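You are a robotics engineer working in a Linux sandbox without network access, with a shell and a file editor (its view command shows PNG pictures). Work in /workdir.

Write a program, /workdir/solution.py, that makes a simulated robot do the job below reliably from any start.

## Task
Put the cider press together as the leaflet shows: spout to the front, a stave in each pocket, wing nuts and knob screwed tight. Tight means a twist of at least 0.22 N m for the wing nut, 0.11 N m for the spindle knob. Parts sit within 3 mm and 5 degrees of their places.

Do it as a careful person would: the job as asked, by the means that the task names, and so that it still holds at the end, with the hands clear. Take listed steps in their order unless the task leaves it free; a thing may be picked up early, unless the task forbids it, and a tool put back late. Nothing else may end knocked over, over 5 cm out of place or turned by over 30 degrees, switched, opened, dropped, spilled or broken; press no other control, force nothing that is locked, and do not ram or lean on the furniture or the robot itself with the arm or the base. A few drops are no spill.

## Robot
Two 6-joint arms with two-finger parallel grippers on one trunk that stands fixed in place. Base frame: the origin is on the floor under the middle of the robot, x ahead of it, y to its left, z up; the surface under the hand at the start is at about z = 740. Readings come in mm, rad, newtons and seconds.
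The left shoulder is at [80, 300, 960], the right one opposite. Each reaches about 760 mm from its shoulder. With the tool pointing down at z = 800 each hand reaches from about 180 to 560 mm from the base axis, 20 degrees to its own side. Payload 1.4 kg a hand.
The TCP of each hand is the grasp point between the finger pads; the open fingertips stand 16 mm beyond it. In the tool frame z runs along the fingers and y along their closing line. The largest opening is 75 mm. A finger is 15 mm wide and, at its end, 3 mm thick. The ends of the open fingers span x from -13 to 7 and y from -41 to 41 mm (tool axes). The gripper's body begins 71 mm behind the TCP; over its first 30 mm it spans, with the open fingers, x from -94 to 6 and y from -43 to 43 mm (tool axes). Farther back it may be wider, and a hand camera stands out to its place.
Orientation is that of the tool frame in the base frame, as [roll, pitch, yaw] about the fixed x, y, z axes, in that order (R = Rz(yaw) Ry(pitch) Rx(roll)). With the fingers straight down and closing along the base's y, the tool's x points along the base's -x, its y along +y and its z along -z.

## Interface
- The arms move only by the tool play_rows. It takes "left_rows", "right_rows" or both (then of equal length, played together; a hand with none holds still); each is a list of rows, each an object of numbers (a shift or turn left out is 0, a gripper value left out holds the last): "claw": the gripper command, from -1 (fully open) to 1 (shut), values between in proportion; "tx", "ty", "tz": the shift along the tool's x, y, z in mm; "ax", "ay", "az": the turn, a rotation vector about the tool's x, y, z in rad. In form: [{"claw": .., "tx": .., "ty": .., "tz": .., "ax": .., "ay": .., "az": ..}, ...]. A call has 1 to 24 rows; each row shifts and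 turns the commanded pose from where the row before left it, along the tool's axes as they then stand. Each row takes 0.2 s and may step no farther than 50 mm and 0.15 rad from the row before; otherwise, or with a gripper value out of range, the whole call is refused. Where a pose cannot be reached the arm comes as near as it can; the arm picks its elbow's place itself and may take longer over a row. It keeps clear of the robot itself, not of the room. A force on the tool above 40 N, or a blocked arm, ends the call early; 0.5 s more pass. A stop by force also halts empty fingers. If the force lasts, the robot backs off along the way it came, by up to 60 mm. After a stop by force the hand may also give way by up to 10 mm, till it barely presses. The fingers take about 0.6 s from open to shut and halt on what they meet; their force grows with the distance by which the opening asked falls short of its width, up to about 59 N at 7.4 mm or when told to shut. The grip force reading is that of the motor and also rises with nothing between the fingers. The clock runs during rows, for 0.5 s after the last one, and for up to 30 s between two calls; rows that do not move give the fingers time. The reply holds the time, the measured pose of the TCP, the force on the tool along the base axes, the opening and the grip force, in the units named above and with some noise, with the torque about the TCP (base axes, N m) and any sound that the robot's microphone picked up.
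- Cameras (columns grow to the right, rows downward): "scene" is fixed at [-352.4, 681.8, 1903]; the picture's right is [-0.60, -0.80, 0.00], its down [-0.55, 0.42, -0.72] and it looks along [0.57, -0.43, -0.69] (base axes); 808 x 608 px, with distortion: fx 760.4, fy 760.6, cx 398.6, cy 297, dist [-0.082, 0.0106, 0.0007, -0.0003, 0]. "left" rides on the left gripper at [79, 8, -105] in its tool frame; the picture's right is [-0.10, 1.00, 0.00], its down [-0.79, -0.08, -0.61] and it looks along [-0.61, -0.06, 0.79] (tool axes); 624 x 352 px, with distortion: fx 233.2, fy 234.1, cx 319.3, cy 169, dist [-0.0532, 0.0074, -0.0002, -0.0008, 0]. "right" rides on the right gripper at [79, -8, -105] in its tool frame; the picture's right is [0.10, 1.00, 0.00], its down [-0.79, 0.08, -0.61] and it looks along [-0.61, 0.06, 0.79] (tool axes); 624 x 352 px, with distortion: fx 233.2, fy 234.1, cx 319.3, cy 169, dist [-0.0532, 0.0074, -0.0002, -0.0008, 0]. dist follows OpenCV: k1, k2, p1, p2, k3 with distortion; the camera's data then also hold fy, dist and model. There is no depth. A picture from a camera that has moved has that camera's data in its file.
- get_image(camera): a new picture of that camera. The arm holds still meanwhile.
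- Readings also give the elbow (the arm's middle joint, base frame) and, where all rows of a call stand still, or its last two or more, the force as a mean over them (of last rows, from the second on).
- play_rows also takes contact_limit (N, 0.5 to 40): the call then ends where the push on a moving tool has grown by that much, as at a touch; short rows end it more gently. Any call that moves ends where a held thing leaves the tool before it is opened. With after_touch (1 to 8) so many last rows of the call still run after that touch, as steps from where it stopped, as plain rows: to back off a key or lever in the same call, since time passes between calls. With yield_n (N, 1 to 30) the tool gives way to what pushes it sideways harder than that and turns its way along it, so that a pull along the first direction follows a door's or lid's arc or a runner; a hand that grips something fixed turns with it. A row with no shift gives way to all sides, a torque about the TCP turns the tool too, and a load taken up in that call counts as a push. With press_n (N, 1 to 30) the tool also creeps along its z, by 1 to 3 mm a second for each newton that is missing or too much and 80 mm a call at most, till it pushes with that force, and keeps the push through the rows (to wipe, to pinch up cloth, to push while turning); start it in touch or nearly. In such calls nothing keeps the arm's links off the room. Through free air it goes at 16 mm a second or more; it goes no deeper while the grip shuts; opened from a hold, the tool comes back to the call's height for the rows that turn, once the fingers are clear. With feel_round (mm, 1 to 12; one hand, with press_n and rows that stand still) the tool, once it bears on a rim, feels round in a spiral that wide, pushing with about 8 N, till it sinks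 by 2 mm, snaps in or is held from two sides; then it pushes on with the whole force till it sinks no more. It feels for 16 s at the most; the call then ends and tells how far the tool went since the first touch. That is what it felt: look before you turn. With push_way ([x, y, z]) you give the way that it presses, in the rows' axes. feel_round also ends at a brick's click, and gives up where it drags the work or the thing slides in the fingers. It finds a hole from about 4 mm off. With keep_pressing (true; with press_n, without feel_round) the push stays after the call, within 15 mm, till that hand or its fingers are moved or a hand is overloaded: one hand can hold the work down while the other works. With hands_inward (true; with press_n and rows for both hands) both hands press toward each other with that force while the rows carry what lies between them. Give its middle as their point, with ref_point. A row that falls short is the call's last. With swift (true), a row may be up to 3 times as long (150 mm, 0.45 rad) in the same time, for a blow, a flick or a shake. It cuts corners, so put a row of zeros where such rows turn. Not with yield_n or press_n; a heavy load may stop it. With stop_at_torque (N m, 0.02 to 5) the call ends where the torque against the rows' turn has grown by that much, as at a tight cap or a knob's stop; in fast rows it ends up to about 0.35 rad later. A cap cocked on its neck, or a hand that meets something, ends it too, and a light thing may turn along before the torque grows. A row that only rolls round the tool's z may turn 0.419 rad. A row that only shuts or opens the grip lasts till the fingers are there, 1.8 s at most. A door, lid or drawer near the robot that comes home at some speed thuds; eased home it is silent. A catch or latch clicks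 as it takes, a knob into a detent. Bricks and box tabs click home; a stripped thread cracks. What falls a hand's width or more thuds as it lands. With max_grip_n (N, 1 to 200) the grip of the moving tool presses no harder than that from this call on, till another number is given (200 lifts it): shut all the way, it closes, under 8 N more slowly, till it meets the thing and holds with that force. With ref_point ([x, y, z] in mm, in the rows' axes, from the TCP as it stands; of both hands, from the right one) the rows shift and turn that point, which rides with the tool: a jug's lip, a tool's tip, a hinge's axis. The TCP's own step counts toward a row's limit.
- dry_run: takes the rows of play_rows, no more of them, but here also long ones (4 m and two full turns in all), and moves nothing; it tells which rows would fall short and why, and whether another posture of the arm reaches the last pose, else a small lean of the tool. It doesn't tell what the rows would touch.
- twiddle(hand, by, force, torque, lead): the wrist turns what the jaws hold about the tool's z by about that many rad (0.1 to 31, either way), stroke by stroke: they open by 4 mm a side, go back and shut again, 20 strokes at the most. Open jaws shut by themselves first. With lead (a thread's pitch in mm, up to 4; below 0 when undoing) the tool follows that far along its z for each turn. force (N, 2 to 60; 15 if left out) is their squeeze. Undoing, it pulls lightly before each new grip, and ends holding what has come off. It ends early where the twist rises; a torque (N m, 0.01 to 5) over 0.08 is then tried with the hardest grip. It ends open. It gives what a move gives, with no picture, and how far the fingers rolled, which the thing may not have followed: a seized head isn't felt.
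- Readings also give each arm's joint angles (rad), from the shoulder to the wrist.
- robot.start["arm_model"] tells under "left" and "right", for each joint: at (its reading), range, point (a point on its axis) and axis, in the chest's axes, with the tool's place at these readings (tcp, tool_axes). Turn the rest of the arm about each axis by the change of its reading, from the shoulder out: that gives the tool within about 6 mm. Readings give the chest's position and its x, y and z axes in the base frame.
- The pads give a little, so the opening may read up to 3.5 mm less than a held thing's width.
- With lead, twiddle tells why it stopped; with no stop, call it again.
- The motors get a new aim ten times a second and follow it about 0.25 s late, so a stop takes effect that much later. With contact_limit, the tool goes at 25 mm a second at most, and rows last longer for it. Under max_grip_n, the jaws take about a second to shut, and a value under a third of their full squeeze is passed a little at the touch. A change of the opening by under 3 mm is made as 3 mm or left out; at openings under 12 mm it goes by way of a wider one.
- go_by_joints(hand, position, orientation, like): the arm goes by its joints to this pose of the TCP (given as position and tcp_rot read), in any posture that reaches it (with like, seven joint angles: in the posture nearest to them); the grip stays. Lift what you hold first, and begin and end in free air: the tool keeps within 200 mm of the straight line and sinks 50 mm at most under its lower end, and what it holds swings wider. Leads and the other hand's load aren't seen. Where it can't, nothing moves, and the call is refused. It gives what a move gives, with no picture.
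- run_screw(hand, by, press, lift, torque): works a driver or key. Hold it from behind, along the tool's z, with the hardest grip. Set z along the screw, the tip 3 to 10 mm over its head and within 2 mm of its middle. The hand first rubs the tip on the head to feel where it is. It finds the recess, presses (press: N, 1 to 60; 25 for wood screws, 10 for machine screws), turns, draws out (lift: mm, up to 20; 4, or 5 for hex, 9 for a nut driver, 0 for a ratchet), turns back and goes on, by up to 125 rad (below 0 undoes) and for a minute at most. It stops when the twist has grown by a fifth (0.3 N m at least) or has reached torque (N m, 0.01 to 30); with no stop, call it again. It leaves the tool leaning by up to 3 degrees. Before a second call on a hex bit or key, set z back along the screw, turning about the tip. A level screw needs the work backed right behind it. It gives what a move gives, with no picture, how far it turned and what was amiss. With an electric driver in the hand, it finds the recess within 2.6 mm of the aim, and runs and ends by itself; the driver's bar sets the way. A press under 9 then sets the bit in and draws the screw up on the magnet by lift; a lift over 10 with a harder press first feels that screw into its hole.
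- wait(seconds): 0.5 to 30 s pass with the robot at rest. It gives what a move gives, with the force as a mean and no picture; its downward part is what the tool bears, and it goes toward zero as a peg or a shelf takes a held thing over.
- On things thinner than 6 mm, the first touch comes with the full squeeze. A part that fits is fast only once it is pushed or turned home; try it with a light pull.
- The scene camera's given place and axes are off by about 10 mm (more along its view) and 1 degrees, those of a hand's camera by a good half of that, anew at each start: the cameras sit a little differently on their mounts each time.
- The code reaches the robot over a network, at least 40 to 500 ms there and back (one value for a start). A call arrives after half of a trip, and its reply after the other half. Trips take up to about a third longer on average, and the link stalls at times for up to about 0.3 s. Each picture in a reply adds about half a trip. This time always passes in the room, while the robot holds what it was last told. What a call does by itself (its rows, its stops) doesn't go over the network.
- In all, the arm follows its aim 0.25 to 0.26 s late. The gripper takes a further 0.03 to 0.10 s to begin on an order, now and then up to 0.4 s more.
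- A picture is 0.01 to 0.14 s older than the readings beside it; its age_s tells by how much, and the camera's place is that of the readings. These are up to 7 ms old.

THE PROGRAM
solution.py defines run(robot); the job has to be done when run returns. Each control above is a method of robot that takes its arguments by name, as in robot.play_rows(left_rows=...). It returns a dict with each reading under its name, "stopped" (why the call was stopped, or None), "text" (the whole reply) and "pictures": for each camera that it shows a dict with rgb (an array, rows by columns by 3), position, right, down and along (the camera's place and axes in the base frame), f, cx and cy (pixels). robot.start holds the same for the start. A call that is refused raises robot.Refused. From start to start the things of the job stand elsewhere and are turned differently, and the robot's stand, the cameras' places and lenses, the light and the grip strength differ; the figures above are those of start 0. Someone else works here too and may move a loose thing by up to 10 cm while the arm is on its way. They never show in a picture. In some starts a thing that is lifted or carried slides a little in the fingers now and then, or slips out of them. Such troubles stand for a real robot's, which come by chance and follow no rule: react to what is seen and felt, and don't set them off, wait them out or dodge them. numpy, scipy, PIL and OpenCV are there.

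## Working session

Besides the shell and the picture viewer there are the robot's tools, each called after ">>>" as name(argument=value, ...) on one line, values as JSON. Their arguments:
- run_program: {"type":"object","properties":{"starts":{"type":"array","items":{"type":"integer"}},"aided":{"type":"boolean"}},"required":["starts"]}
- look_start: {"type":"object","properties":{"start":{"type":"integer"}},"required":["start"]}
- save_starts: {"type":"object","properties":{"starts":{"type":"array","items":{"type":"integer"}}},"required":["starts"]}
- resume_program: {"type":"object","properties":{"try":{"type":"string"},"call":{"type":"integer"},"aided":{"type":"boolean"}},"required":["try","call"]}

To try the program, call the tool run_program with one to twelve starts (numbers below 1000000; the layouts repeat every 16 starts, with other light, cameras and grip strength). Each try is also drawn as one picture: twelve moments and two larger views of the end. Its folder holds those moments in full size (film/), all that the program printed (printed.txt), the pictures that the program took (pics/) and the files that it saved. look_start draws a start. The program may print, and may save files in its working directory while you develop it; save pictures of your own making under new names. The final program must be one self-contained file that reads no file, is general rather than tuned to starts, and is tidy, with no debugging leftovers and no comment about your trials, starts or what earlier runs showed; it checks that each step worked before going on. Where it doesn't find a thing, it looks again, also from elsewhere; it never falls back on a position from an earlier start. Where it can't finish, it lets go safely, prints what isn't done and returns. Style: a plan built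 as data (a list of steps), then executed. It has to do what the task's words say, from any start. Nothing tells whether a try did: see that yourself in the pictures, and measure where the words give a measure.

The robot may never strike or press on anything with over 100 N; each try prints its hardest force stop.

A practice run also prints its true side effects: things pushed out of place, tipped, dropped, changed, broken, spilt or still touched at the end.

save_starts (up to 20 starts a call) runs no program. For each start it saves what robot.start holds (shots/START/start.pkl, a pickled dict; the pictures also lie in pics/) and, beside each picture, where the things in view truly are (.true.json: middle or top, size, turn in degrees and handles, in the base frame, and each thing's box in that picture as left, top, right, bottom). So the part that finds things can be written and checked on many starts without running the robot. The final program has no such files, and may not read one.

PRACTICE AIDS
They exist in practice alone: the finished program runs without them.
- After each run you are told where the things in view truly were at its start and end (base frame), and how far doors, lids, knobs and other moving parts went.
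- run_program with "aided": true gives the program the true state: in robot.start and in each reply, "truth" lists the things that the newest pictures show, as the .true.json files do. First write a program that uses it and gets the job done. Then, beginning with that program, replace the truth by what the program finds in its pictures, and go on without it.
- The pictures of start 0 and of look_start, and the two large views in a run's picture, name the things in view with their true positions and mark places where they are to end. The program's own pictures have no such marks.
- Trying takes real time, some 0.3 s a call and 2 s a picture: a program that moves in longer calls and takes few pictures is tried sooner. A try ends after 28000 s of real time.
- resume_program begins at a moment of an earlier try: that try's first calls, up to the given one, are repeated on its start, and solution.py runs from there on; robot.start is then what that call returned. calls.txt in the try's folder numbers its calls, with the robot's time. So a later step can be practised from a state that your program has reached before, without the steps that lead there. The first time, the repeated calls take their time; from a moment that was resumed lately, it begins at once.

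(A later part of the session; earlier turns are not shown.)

```bash
cd /workdir; ls; wc -l src/*.py; cat dev/sol_harness.py; cat dev/harness.py; cat dev/t18.py; ps aux --sort=-%mem | head -5
```

```text
dev
pics
runs
shots
solution.py
src
start0
view
   215 src/a_geom.py
    38 src/a_hue.py
   140 src/b_mesh.py
    86 src/c_hand.py
   208 src/d_vision.py
    98 src/e_parts.py
   226 src/f_belief.py
    14 src/g_paint.py
   304 src/h_sight.py
   160 src/i_grips.py
   209 src/j_plan.py
   111 src/k_paths.py
   154 src/l_arms.py
    49 src/m_steps.py
   171 src/n_look.py
   273 src/o_handle.py
    99 src/p_screw.py
   252 src/q_job.py
  2807 total
import sys;sys.path.insert(0,'/workdir/dev')
from harness import *
def run(robot): whole(robot)
"""Development harness: logs calls, saves checkpoints, resumes."""
import sys,os,glob,pickle,time,json,traceback,functools
sys.path.insert(0,'/workdir/dev')
import built as S
from built import *
np.set_printoptions(precision=1,suppress=True,linewidth=190)
cv2.setNumThreads(1)
class Spy:
    def __init__(s,robot,n=0):
        s.robot,s.start,s.n,s.Refused=robot,robot.start,n,robot.Refused;s.f=open('log.txt','w');s.t=time.time();s.job=None;s.pic=0
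    def say(s,*a): print('%d|%.0fs'%(s.n,time.time()-s.t),*a,file=s.f,flush=True)
    def __getattr__(s,name):
        def call(**k):
            r=getattr(s.robot,name)(**k);s.n+=1
            if name=='get_image':
                s.last=(k['camera'],r['pictures'][k['camera']],r.get('truth'))
            else:
                hs=[h for h in HANDS if h+'_rows' in k or k.get('hand')==h] or HANDS
                rows=k.get(hs[0]+'_rows',[]);extra={a:(np.round(b,2).tolist() if isinstance(b,(list,float)) else b) for a,b in k.items() if 'rows' not in a}
                notes=[l for l in r['text'].split('\n') if not l.startswith(('time_s','left_','right_','chest','stops so')) and 'joints allow' not in l]
                s.say('   ',name[:4],len(rows),extra or '',*[f"{h[0]} {np.array(r[h+'_position'])} F{np.array(r[h+'_wrist_force'])} T{r[h+'_ft_torque']} w{r[h+'_grip_width']}" for h in hs],*notes)
            return r
        return call
wrap_angle=S.wrap
def wrap_all(spy):
    def wrap(cls,name,before=None,after=None):
        f=getattr(cls,name);f=getattr(f,'orig',f)
        def g(self,*a,**k):
            if before:before(self,*a,**k)
            r=f(self,*a,**k)
            if after:after(self,r,*a,**k)
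            return r
        g.orig=f;setattr(cls,name,g)
    def viewed(j,v,cam):
        b=dict(j.belief.__dict__);b['cov']=b['cov'].astype('f4');v.n=spy.n
        pickle.dump(dict(cam=cam,pic={k:x for k,x in spy.last[1].items()},belief=b,truth=spy.last[2]),open(f'v{spy.n:04d}.pkl','wb'))
    wrap(Arms,'view',after=viewed)
    def matched(v,r,name,*a,**k):
        f=v.fits[name];spy.say('      ',v.camera[0].upper(),name,'ok' if r else 'NO','sup %.2f seen %d sur %.0f'%(f.support,f.seen,getattr(f,'surprise',-1)),*((f.offset[:3],f.offset[3:]/DEG) if hasattr(f,'offset') else ()))
        if hasattr(v,'n'):pickle.dump((v.belief.shapes(v.camera).keys().__len__(),{n:p for n,(s,p) in v.belief.shapes(v.camera).items()}),open(f'p{v.n:04d}.pkl','wb'))
    wrap(View,'match',after=matched)
    wrap(Search,'settle',before=lambda q:spy.say('      settle',q.name,len(q.views),*['%.0f%s%s'%(g.merit,g.parent or '',apply(g.pose,shape_of(q.name).middle).round()) for g in sorted(q.guesses,key=lambda g:-g.merit)[:3]]))
    def offed(j,r,name,place): spy.say('     off',name,r[:3],r[3:]/DEG)
    wrap(Handler,'off',after=offed)
    def held(j,r,n,cam,*a,**k):
        o=six_of(shift(*-PAD)@j.belief.local[n]@j.grips[j.belief.parent[n]].settled@shift(*PAD));spy.say('     hold',n,cam,r,o[:3],o[3:]/DEG)
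    wrap(Handler,'see_hold',after=held)
    ti=lambda T:round(math.degrees(math.acos(min(1,-T[2,2]))))
    wrap(Handler,'fetch',before=lambda j,n,h,g:spy.say('FETCH',n,h,'w',g.width,'tilt',ti(j.belief.pose(n)@g.pose),'at',j.belief.pose(n)[:3,3]))
    wrap(Handler,'put',before=lambda j,n,p:spy.say('PUT',n,p.parent,p.pose[:3,3],'yaw %.0f'%(yaw_of(p.pose)/DEG),'tilt',ti(j.tool_for(n,p)),'drop',p.drop),after=lambda j,r,n,p:j.off(n,p))
    wrap(Arms,'twist',after=lambda j,r,h,ax:spy.say('     twist %.2f'%r,'lag',(j.short/DEG).round(1)))
    wrap(Arms,'follow',after=lambda j,r,h,*a:spy.say('     lag',j.short/DEG,'sag',j.sag[h]/DEG))
    wrap(Job,'adjust',before=lambda j,n,h,g:spy.say('ADJUST',n,h,'tilt',ti(j.belief.pose(n)@g.pose),'at',j.belief.local[n][:3,3],'strays %.2f'%strays(j.belief,n)))
    wrap(Arms,'slide',before=lambda j,h,p,pt,w:spy.say('  slide',apply(p,pt)-apply(j.belief.pose(h),pt)),after=lambda j,r,h,p,pt,w:spy.say('  slid',apply(p,pt)-apply(j.belief.pose(h),pt)))
    wrap(Job,'true_up',after=lambda j,r,n:spy.say('TRUED',n,(inv(j.belief.pose('base'))@j.belief.pose(n))[:3,3],j.belief.local[n][:3,3],'yaw %.1f'%(wrap_angle(yaw_of(j.belief.local[n]),PI/2)/DEG)))
    wrap(Scout,'travel',before=lambda j,h,*a:spy.say('  travel',h))
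    wrap(Scout,'inspect',before=lambda j,n,*a,**k:spy.say('INSPECT',n))
    wrap(Scout,'find',before=lambda j,n:spy.say('FIND',n))
    wrap(Mishap,'__init__',before=lambda e,*a:spy.say('MISHAP',*a))
def save(job,spy,k,tag=''):
    d={a:b for a,b in job.__dict__.items() if a!='robot'};d['reply']={a:b for a,b in d['reply'].items() if a!='pictures'}
    pickle.dump((spy.n,k,d),open('c%04d.pkl'%spy.n,'wb'));spy.say('CHECKPOINT',k,tag)
    with open('/workdir/dev/checkpoints.txt','a') as f:f.write(json.dumps([os.getcwd()+'/c%04d.pkl'%spy.n,d['reply']['left_position'],d['reply']['right_position']])+'\n')
def begin(robot):
    """The job and the number of the next step; resumes where a checkpoint has the same readings."""
    spy=Spy(robot);wrap_all(spy)
    if robot.start.get('time_s',0)==0 and 'scene' in robot.start.get('pictures',{}) and 'left_position' in robot.start:
        job=Job(spy);job.survey();job.robot.wait(seconds=0.5);save(job,spy,0);return job,spy,0
    r=robot.start;here=np.r_[r['left_position'],r['right_position']]
    C=[json.loads(l) for l in open('/workdir/dev/checkpoints.txt')][::-1]
    path=min(C,key=lambda c:round(np.abs(np.r_[c[1],c[2]]-here).max()))
    n,k,d=pickle.load(open(path[0],'rb'));print('resumed',path[0],'step',k,'off %.1f'%np.abs(np.r_[path[1],path[2]]-here).max())
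    job=Job.__new__(Job);job.__dict__.update(d);job.robot=spy;spy.n=n;job.reply=r;job.__dict__.setdefault('free_seats',d.get('seats'));job.__dict__.setdefault('adrift',set());job.belief.__dict__.setdefault('weights',dict(WEIGHTS));job.belief.read(r);return job,spy,k
def steps(robot,last=99,count=99,only=None):
    job,spy,k0=begin(robot)
    for k in only or range(k0,min(last+1,len(PLAN),k0+count)):
        t=time.time();n=spy.n
        try: job.do(PLAN[k])
        except Mishap as e: print('step',k,'MISHAP',e);break
        job.robot.wait(seconds=0.5);save(job,spy,k+1);print('step',k,PLAN[k].name,'done: call',spy.n,'(%d calls, %.0f s)'%(spy.n-n,time.time()-t))
    return job,spy
def whole(robot):
    job,spy=steps(robot);job.withdraw()
"""Dry planning of a whole layout with the real Job logic and stubbed motion."""
import sys;sys.path.insert(0,'dev')
from t26 import *
import time,os
cv2.setNumThreads(1)
ti=lambda T:round(math.degrees(math.acos(min(1,-T[2,2]))))
class Dry(Job):
    def __init__(s,B):
        s.belief=B;s.grips={};s.seated,s.free_seats,s.failed,s.at_work=[],{},[],None;s.out='';s.last=None
        o=Transfers.search
        if not hasattr(o,'orig'):
            def se(T,*a):
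                r=o(T,*a)
                if r and T.held is None:Dry.cost=r.cost
                return r
            se.orig=o;Transfers.search=se
    def fetch(s,n,h,g):
        B=s.belief;T=B.pose(n)@g.pose;s.t=ti(T)
        s.out+=f" {n[-1] if 'stave' in n else n[:2]}:{h[0]}w{g.width:.0f}{'L' if gap(g.pose,g.settled)[1]>.01 else ''}t{ti(T)}c{Dry.cost:.0f}"
        s.q=B.joints[h];B.joints[h]=B.joints_to_read(h,moved(T,lift_for(B,n)*UP));B.tools={};B.parent[n]=h;B.local[n]=inv(g.settled);s.grips[h]=g
    def put(s,n,p):
        B=s.belief;h=B.parent[n];t=ti(s.tool_for(n,p));s.grips.pop(h);B.joints[h]=s.q;B.tools={}
        s.out+=(f'/{t}' if abs(t-s.t)>2 else '')+(f"d{p.drop}" if p.drop and 'stave' in n else '')+(f"@{yaw_of(shift())+math.degrees(math.atan2(p.pose[1,3],p.pose[0,3])):.0f}" if 'stave' in n and p.final else '')+('' if p.final else '>' if p.parent is None else '>>')
        B.parent[n]=p.parent;B.local[n]=shift(z=-p.drop)@p.pose if not p.final else p.pose@shift(z=-p.drop)
        if p.final and lean_of(B.local[n])>0.01 and not PLAN_OF[kind_of(n)].torque:
            st=PLAN_OF[kind_of(n)];seat=min(st.seats,key=lambda q:length(q[:3,3]-p.pose[:3,3]));B.local[n]=seat@turn(2,yaw_of(inv(seat)@p.pose))
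    def drag(s,n,h,tool,pull):
        s.out+=' [drag %s t%d %.0f]'%(h[0],ti(tool),length(pull));s.belief.local[n]=moved(s.belief.local[n],pull*(1-10/length(pull)))
    def inspect(s,n,*a,**k):return True
    def find(s,n):raise Mishap('unknown '+n)
    def screw_down(s,n,seat,t):
        h,tilt,a=find_sweep(s.belief,n,seat);s.out+=f'~{h[0]}{len(a)*5}'
PLAN_OF={st.name:st for st in PLAN}
def force(J,st):
    B=J.belief;J.grips={};seats=J.free_seats.setdefault(st.name,list(st.seats))
    n=J.at_work if J.at_work and kind_of(J.at_work)==st.name and J.at_work not in J.seated else min((n for n in PARTS if kind_of(n)==st.name and n not in J.seated),key=lambda n:B.pose(n)[0,3])
    B.parent[n]=st.on;B.local[n]=seats.pop(0);J.seated.append(n)
    if st.name=='pan' and B.parent['yoke'] is None and abs(B.middle('yoke')[0]-B.pose('base')[0,3])<110:B.parent['yoke']='cradle';B.local['yoke']=shift(z=9.2)
def plan(s,show=None,stop=None,B=None):
    J=Dry(B or load(s));t0=time.time()
    for k,st in enumerate(PLAN):
        J.failed,J.at_work=[],None
        if k==stop:n=J.choose(st);return J.belief,n,seat_places(st,J.next_seats(st))
        if show and st.name not in show:force(J,st);continue
        try:J.fit(st)
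        except Mishap as e:J.out+=f' FAIL{k}({str(e)[:24]})';force(J,st)
        for n in list(st.trued)+['hoop','plate']*(st.name in('knob','yoke')):
            B=J.belief;p=Place(B.parent[n],B.local[n],0.,final=True);f=Transfers(B,n,[p],(),[],without=STAVES,lift=0.).search()
            J.out+=f' <{n[0]} '+(f'{f.hand[0]}t{ti(B.pose(n)@f.grip.pose)}c{f.cost:.0f}>' if f else 'NONE>')
    print(f'{s}:',J.out,'%.0fs'%(time.time()-t0),flush=True)
if __name__=='__main__':
  for s in map(int,sys.argv[1:]):plan(s,os.environ.get('ONLY','').split() or None)
USER       PID %CPU %MEM    VSZ   RSS TTY      STAT START   TIME COMMAND
root         1  0.5  0.3  65940 13704 ?        S<Ll 02:36   3:35 /process_api --firecracker-init --addr 0.0.0.0:2024 --max-ws-buffer-size 32768 --block-local-connections --log-vsock-port 5002 --control-vsock-port 5001 --listen-vsock-port 2024 --tcp-readiness-only --auth-required
agent    14413  0.0  0.1   7112  4236 ?        R    13:18   0:00 ps aux --sort=-%mem
agent     1844  0.0  0.0   5928  3436 ?        Ss   02:43   0:00 bash /dev/fd/3
```

```bash
cd /workdir; cat src/q_job.py src/m_steps.py
```

```text
# ---------------------------------------------------------------- the job

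ATTEMPTS = 10
EASY = 7.0
# How far apart the spare places are in each wider search, and the cost up to which that search is not needed.
SPARE_ROUNDS = ((100, 14), (55, 45))
# How much less room than usual will do when nothing else does.
LEEWAY = 2.0
# How a seated part may have moved within its play.
JOGGED = spread((1.5, 1.5, 0.2), (0.3, 0.3, 2))


def seat_under(belief, name, step, seats, above=2.5):
    """The seat on which a thing sits, no more than so far above it, or None.

    Down at that height and that near, it can only be in its pocket or on its posts.
    """
    pose, height = inv(belief.pose(step.on)) @ belief.pose(name), shape_of(name).middle[2]
    for seat in seats:
        off = inv(seat) @ pose
        askew = min(abs(wrap(yaw_of(off) - yaw)) for yaw in step.yaws)
        if length(off[:2, 3]) < 8 and -4 < off[2, 3] < above and lean_of(off) < 5 * DEG + 1 / height and askew < 0.3:
            return seat
    return None


def middle_of_play(belief, name):
    """Where a seated part had best be: on the press's axis, and the wheel square on its spindle."""
    pose = belief.local[name]
    return on_axis(belief, pose) if name in CENTRED else pose @ turn(2, -wrap(yaw_of(pose), PI / 2))


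def strays(belief, name):
    """How far a seated part is from that, as a share of what is safe."""
    pose = belief.local[name]
    if name in CENTRED:
        return max(length(pose[:2, 3]), length((belief.local["pan"] @ pose)[:2, 3])) / 2.1
    return abs(wrap(yaw_of(pose), PI / 2)) / (2.8 * DEG)


class Job(Fitter):
    """The steps of the plan, each tried again after a mishap."""

    def __init__(self, robot):
        super().__init__(robot)
        self.seated, self.free_seats, self.failed, self.at_work = [], {}, [], None

    def do(self, step):
        self.failed, self.at_work = [], None
        for attempt in range(ATTEMPTS):
            try:
                if self.at_work:
                    self.recover(self.at_work)
                self.fit(step)
                break
            except (Mishap, self.robot.Refused) as mishap:
                print(f"{step.name}: {mishap}")
        else:
            raise Mishap(f"the {step.name} is not in its place")
        for name in step.trued:
            self.true_up(name)

    def choose(self, step):
        """The thing for a step: the one at work, else the nearest of its kind that stands and is easily taken there."""
        belief = self.belief
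        names = [name for name in PARTS if kind_of(name) == step.name and name not in self.seated]
        for name in (step.on, *names):
            if name not in belief.local:
                self.find(next((holder for holder, held in CONTENTS.items() if name in held and holder not in belief.local), name))
        names.sort(key=lambda name: belief.pose(name)[0, 3])
        upright = [name for name in names if lean_of(belief.pose(name)) < 0.7]
        if step.name not in self.free_seats:
            self.free_seats[step.name] = pocket_order(belief, names[-1], step) if step.name == "stave" else list(step.seats)
        names, costs = [self.at_work] if self.at_work in names else upright or names, []
        if len(names) == 1:
            return names[0]
        while len(costs) < len(names) and min(costs, default=np.inf) > EASY:
            found = Transfers(belief, names[len(costs)], seat_places(step, self.next_seats(step))).search()
            costs.append(found.cost if found else 100)
        return names[np.argmin(costs)]

    def next_seats(self, step):
        return self.free_seats[step.name][:1 if step.name == "stave" else None]

    def fit(self, step):
        belief, name = self.belief, self.choose(step)
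        self.clear_way(step, name)
        free, seats, above = self.free_seats[step.name], self.next_seats(step), step.entry + 1 if step.torque else 2.5
        if belief.parent[name] in HANDS or seat_under(belief, name, step, seats, above) is None:
            self.bring(name, seat_places(step, seats), seat_places(step._replace(drops=step.drops[:1]), free[len(seats):]))
        if seat_under(belief, name, step, seats, above) is None:
            self.inspect(name)
        if (seat := seat_under(belief, name, step, seats, above)) is None:
            raise Mishap(f"the {name} does not sit right")
        belief.hang(name, step.on)
        if step.torque:
            self.screw_down(name, seat, step.torque)
            if seat_under(belief, name, step, [seat]) is None:
                raise Mishap(f"the {name} is tight above its seat")
        sits, play = seat @ turn(2, yaw_of(inv(seat) @ belief.local[name])), 3 if name in CENTRED else 0.8
        belief.loosen(name, spread(max(gap(sits, belief.local[name])[0] - 2, 0), 0))
        belief.pin(name, step.on, sits, spread((play, play, 0.4), (2, 2, 90)))
        free[:] = [other for other in free if other is not seat]
        self.seated.append(name)

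    def true_up(self, name):
        """See that a seated part is near the middle of its play; while it is not, take hold of it and slide it there."""
        belief, tried = self.belief, []
        for attempt in range(5):
            try:
                belief.loosen(name, JOGGED)
                for safe in (0.7, 1):
                    if self.inspect(name, 4 * JOGGED, steep=True) and strays(belief, name) < safe + attempt / 20:
                        return
                place = Place(belief.parent[name], middle_of_play(belief, name), 0.0, final=True)
                found = Transfers(belief, name, [place], failed=tried, without=STAVES, lift=0.0).search()
                if found is None or attempt == 4:
                    break
                tried.append((found.hand, found.grip, None))
                self.adjust(name, found.hand, found.grip._replace(firm=False))
            except (Mishap, self.robot.Refused) as mishap:
                print(f"{name}: {mishap}")
                self.get_clear()
        print(f"The {name} may be off its place.")

    def adjust(self, name, hand, grip):
        belief = self.belief
        self.grasp(name, hand, grip, STAVES)
        for _ in range(2):
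            belief.loosen(name, JOGGED)
            self.look(hand, name)
            hold = inv(belief.pose(hand)) @ belief.pose(name)
            belief.local[name] = middle_of_play(belief, name)
            self.slide(hand, belief.pose(name) @ inv(hold), hold[:3, 3], WEIGHTS[name])
        self.steer(hand, belief.pose(hand), push=NO_PUSH)
        self.release(hand)
        self.back_off(hand)

    def clear_way(self, step, name):
        """Move aside any loose part that lies where this step's thing is to come down."""
        belief = self.belief
        way = np.concatenate([apply(belief.pose(step.on) @ seat @ shift(z=z), shape_of(name).cloud())
                              for seat in step.seats for z in range(0, 60, 10)])
        for other in belief.things():
            if other in PARTS and other not in (name, *self.seated) and belief.parent[other] is None:
                if shape_of(other).distances(apply(inv(belief.pose(other)), way)).min() < 15:
                    self.bring(other, spare_places(belief, other, belief.middle(step.on), 70))

    def bring(self, name, goals, vias=()):
        """Take a thing to one of some places, by way of the table or some others if one grip will not do."""
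        belief, self.at_work = self.belief, name
        for _ in range(10):
            held, transfer = self.grips.get(belief.parent[name]), self.find_transfer(name, goals, vias)
            if transfer is None and not held and self.open_up(name, goals):
                continue
            if (transfer := transfer or self.find_transfer(name, goals, vias, LEEWAY)) is None:
                if held:
                    self.set_aside(name)
                raise Mishap(f"no grip takes the {name} to its place")
            self.failed.append((transfer.hand, transfer.grip, transfer.place if held else None))
            if held:
                self.put(name, transfer.place)
            else:
                self.fetch(name, transfer.hand, transfer.grip)
            self.failed.pop()
            if held and any(transfer.place is goal for goal in goals):
                return
        raise Mishap(f"the {name} does not get to its place")

    def find_transfer(self, name, goals, vias, leeway=0.0):
        """The first transfer of a way to the goals; spare places are sought only if the direct way is poor."""
        belief = self.belief
        transfers = functools.partial(Transfers, belief, name, goals, failed=self.failed, leeway=leeway,
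                                      held=self.grips.get(belief.parent[name]))
        found = transfers().search()
        for apart, good in SPARE_ROUNDS:
            if found is None or found.cost > good:
                found = transfers().search([*vias, *spare_places(belief, name, apart=apart)]) or found
        return found

    def set_aside(self, name):
        """Set a held thing down anywhere on the table; the answer says whether there is a place for it."""
        belief = self.belief
        found = Transfers(belief, name, spare_places(belief, name, apart=55), failed=self.failed, leeway=LEEWAY,
                          held=self.grips[belief.parent[name]]._replace(firm=False)).search()
        if found:
            self.failed.append((found.hand, found.grip, found.place))
            self.put(name, found.place)
        return found is not None

    def open_up(self, name, goals):
        """No grip will do: move aside a loose part that is in the hand's way, or pull the thing nearer, if possible."""
        belief = self.belief
        near = {other: length(belief.middle(other) - belief.middle(name)) - shape_of(other).radius
                for other in belief.children(None) if other in PARTS and other != name}
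        for other in sorted((other for other in near if near[other] < 120), key=near.get):
            if Transfers(belief, name, goals, without=[other]).search(spare_places(belief, name)):
                self.bring(other, spare_places(belief, other, belief.middle(name)))
                self.at_work = name
                return True
        if hook := kind_of(name) in HOOKS and find_hook(belief, name):
            self.drag(name, *hook)
            if not self.inspect(name):
                self.find(name)
        return bool(hook)

    def recover(self, name):
        """After a mishap: get clear, and see where the thing at work is now."""
        belief = self.belief
        if (hand := belief.parent.get(name)) in HANDS:
            self.steer(hand, moved(belief.pose(hand), lift_for(belief, name) * UP), 8)
            self.see_hold(name, hand)
            return
        self.get_clear()
        if belief.is_lost(name) or not self.inspect(name):
            self.find(name)

    def get_clear(self):
        """Open fingers that have shut in vain, and draw back a hand that is close to something."""
        belief = self.belief
        for hand in HANDS:
            if hand in self.grips:
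                self.release(hand)
            if Room(belief, hand, (), False).clearance(belief.pose(hand)[None], belief.opening[hand])[0] < 8:
                self.back_off(hand)

    def withdraw(self):
        """Set down whatever is still held, and take both hands well away."""
        for hand in HANDS:
            for name in self.belief.children(hand):
                try:
                    self.bring(name, spare_places(self.belief, name))
                except (Mishap, self.robot.Refused):
                    self.steer(hand, moved(self.belief.pose(hand), -300 * UP), contact_limit=10)
                    self.play(hand, [self.aim[hand]], FULL_OPENING)
                    self.belief.forget(name)
                    self.back_off(hand)
        for hand in HANDS:
            if not self.go(hand, REST[hand]):
                self.back_off(hand)


def run(robot):
    job, left = Job(robot), list(PLAN)
    try:
        job.survey()
        while left:
            job.do(left[0])
            left.pop(0)
    except (Mishap, robot.Refused) as mishap:
        print(f"Giving up: {mishap}.  Not done: {', '.join(step.name for step in left)}.")
    job.withdraw()
# ---------------------------------------------------------------- the plan

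# A step puts a thing on another: the seats it may take, the yaws it may have there, how far above its seat it first
# meets what it goes onto or into, how far above the seat it may be let go, the twist it must take (N m), and the
# parts with some play that are then checked for being in the middle of it.
Step = collections.namedtuple("Step", "name on seats yaws entry drops torque trued", defaults=((0,), 0.0, ()))
YOKE_SEAT = 158.0
POCKETS = [turn(2, angle) @ shift(56, 0, 3.2) for angle in POCKET_ANGLES]
POSTS = [shift(0, side * POST_Y, YOKE_SEAT + YOKE_TOP) for side in (1, -1)]

PLAN = [
    Step("pan", "base", [shift(z=25.8)], [0], 178.2),
    *(Step("stave", "pan", POCKETS, ALONG, 17.8, (0, 4, 8, 12, 14)) for _ in POCKETS),
    Step("hoop", "pan", [shift(z=86)], ALL_ROUND, 17.4, (8, 11), trued=["hoop"]),
    Step("plate", "pan", [shift(z=21.8)], ALL_ROUND, 84.6, trued=["plate", "hoop"]),
    Step("yoke", "base", [shift(z=YOKE_SEAT)], ALONG, 39.6, trued=["hoop"]),
    *(Step("washer", "base", POSTS, ALL_ROUND, 14.1, (5, 7, 9)) for _ in POSTS),
    *(Step("nut", "base", [post @ shift(z=2.5) for post in POSTS], ALL_ROUND, 11.6, (9,), 0.22, ["hoop"])
      for _ in POSTS),
    Step("wheel", "yoke", [shift(z=80)], degrees(0, 270, 90), 22.4, trued=["wheel"]),
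    Step("knob", "yoke", [shift(z=93.7)], ALL_ROUND, 9.0, (6,), 0.11)]
HOVER = 9.0
# Nothing but care keeps these on the press's axis.
CENTRED = ("hoop", "plate")


def seat_places(step, seats):
    return [Place(step.on, seat @ stand(0, 0, drop, yaw), step.entry - drop + HOVER, drop, 0.8 * (step.torque > 0),
                  (drop - step.drops[0]) / 4, True) for seat in seats for yaw in step.yaws for drop in step.drops]


def on_axis(belief, pose):
    """A pose on the pan, shifted to midway between the pan's axis and the base's."""
    return moved(pose, (inv(belief.local["pan"]) / 2 - pose)[:3, 3] * LEVEL)


def pocket_order(belief, stave, step):
    """The order of the pockets, planned backward: the one that is easiest beside all the others comes last."""
    pan, left, order = belief.pose(step.on), list(step.seats), []
    while left:
        left.sort(key=lambda seat: (pan @ seat)[0, 3])
        costs = []
        while len(costs) < len(left) and min(costs, default=np.inf) > 4:
            seat = left[len(costs)]
            standing = [(shape_of(stave), pan @ other) for other in left if other is not seat]
            found = Transfers(belief, stave, seat_places(step, [seat]), standing, without=STAVES).search()
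            costs.append(found.cost if found else 100)
        order.insert(0, left.pop(int(np.argmin(costs))))
    return order
```

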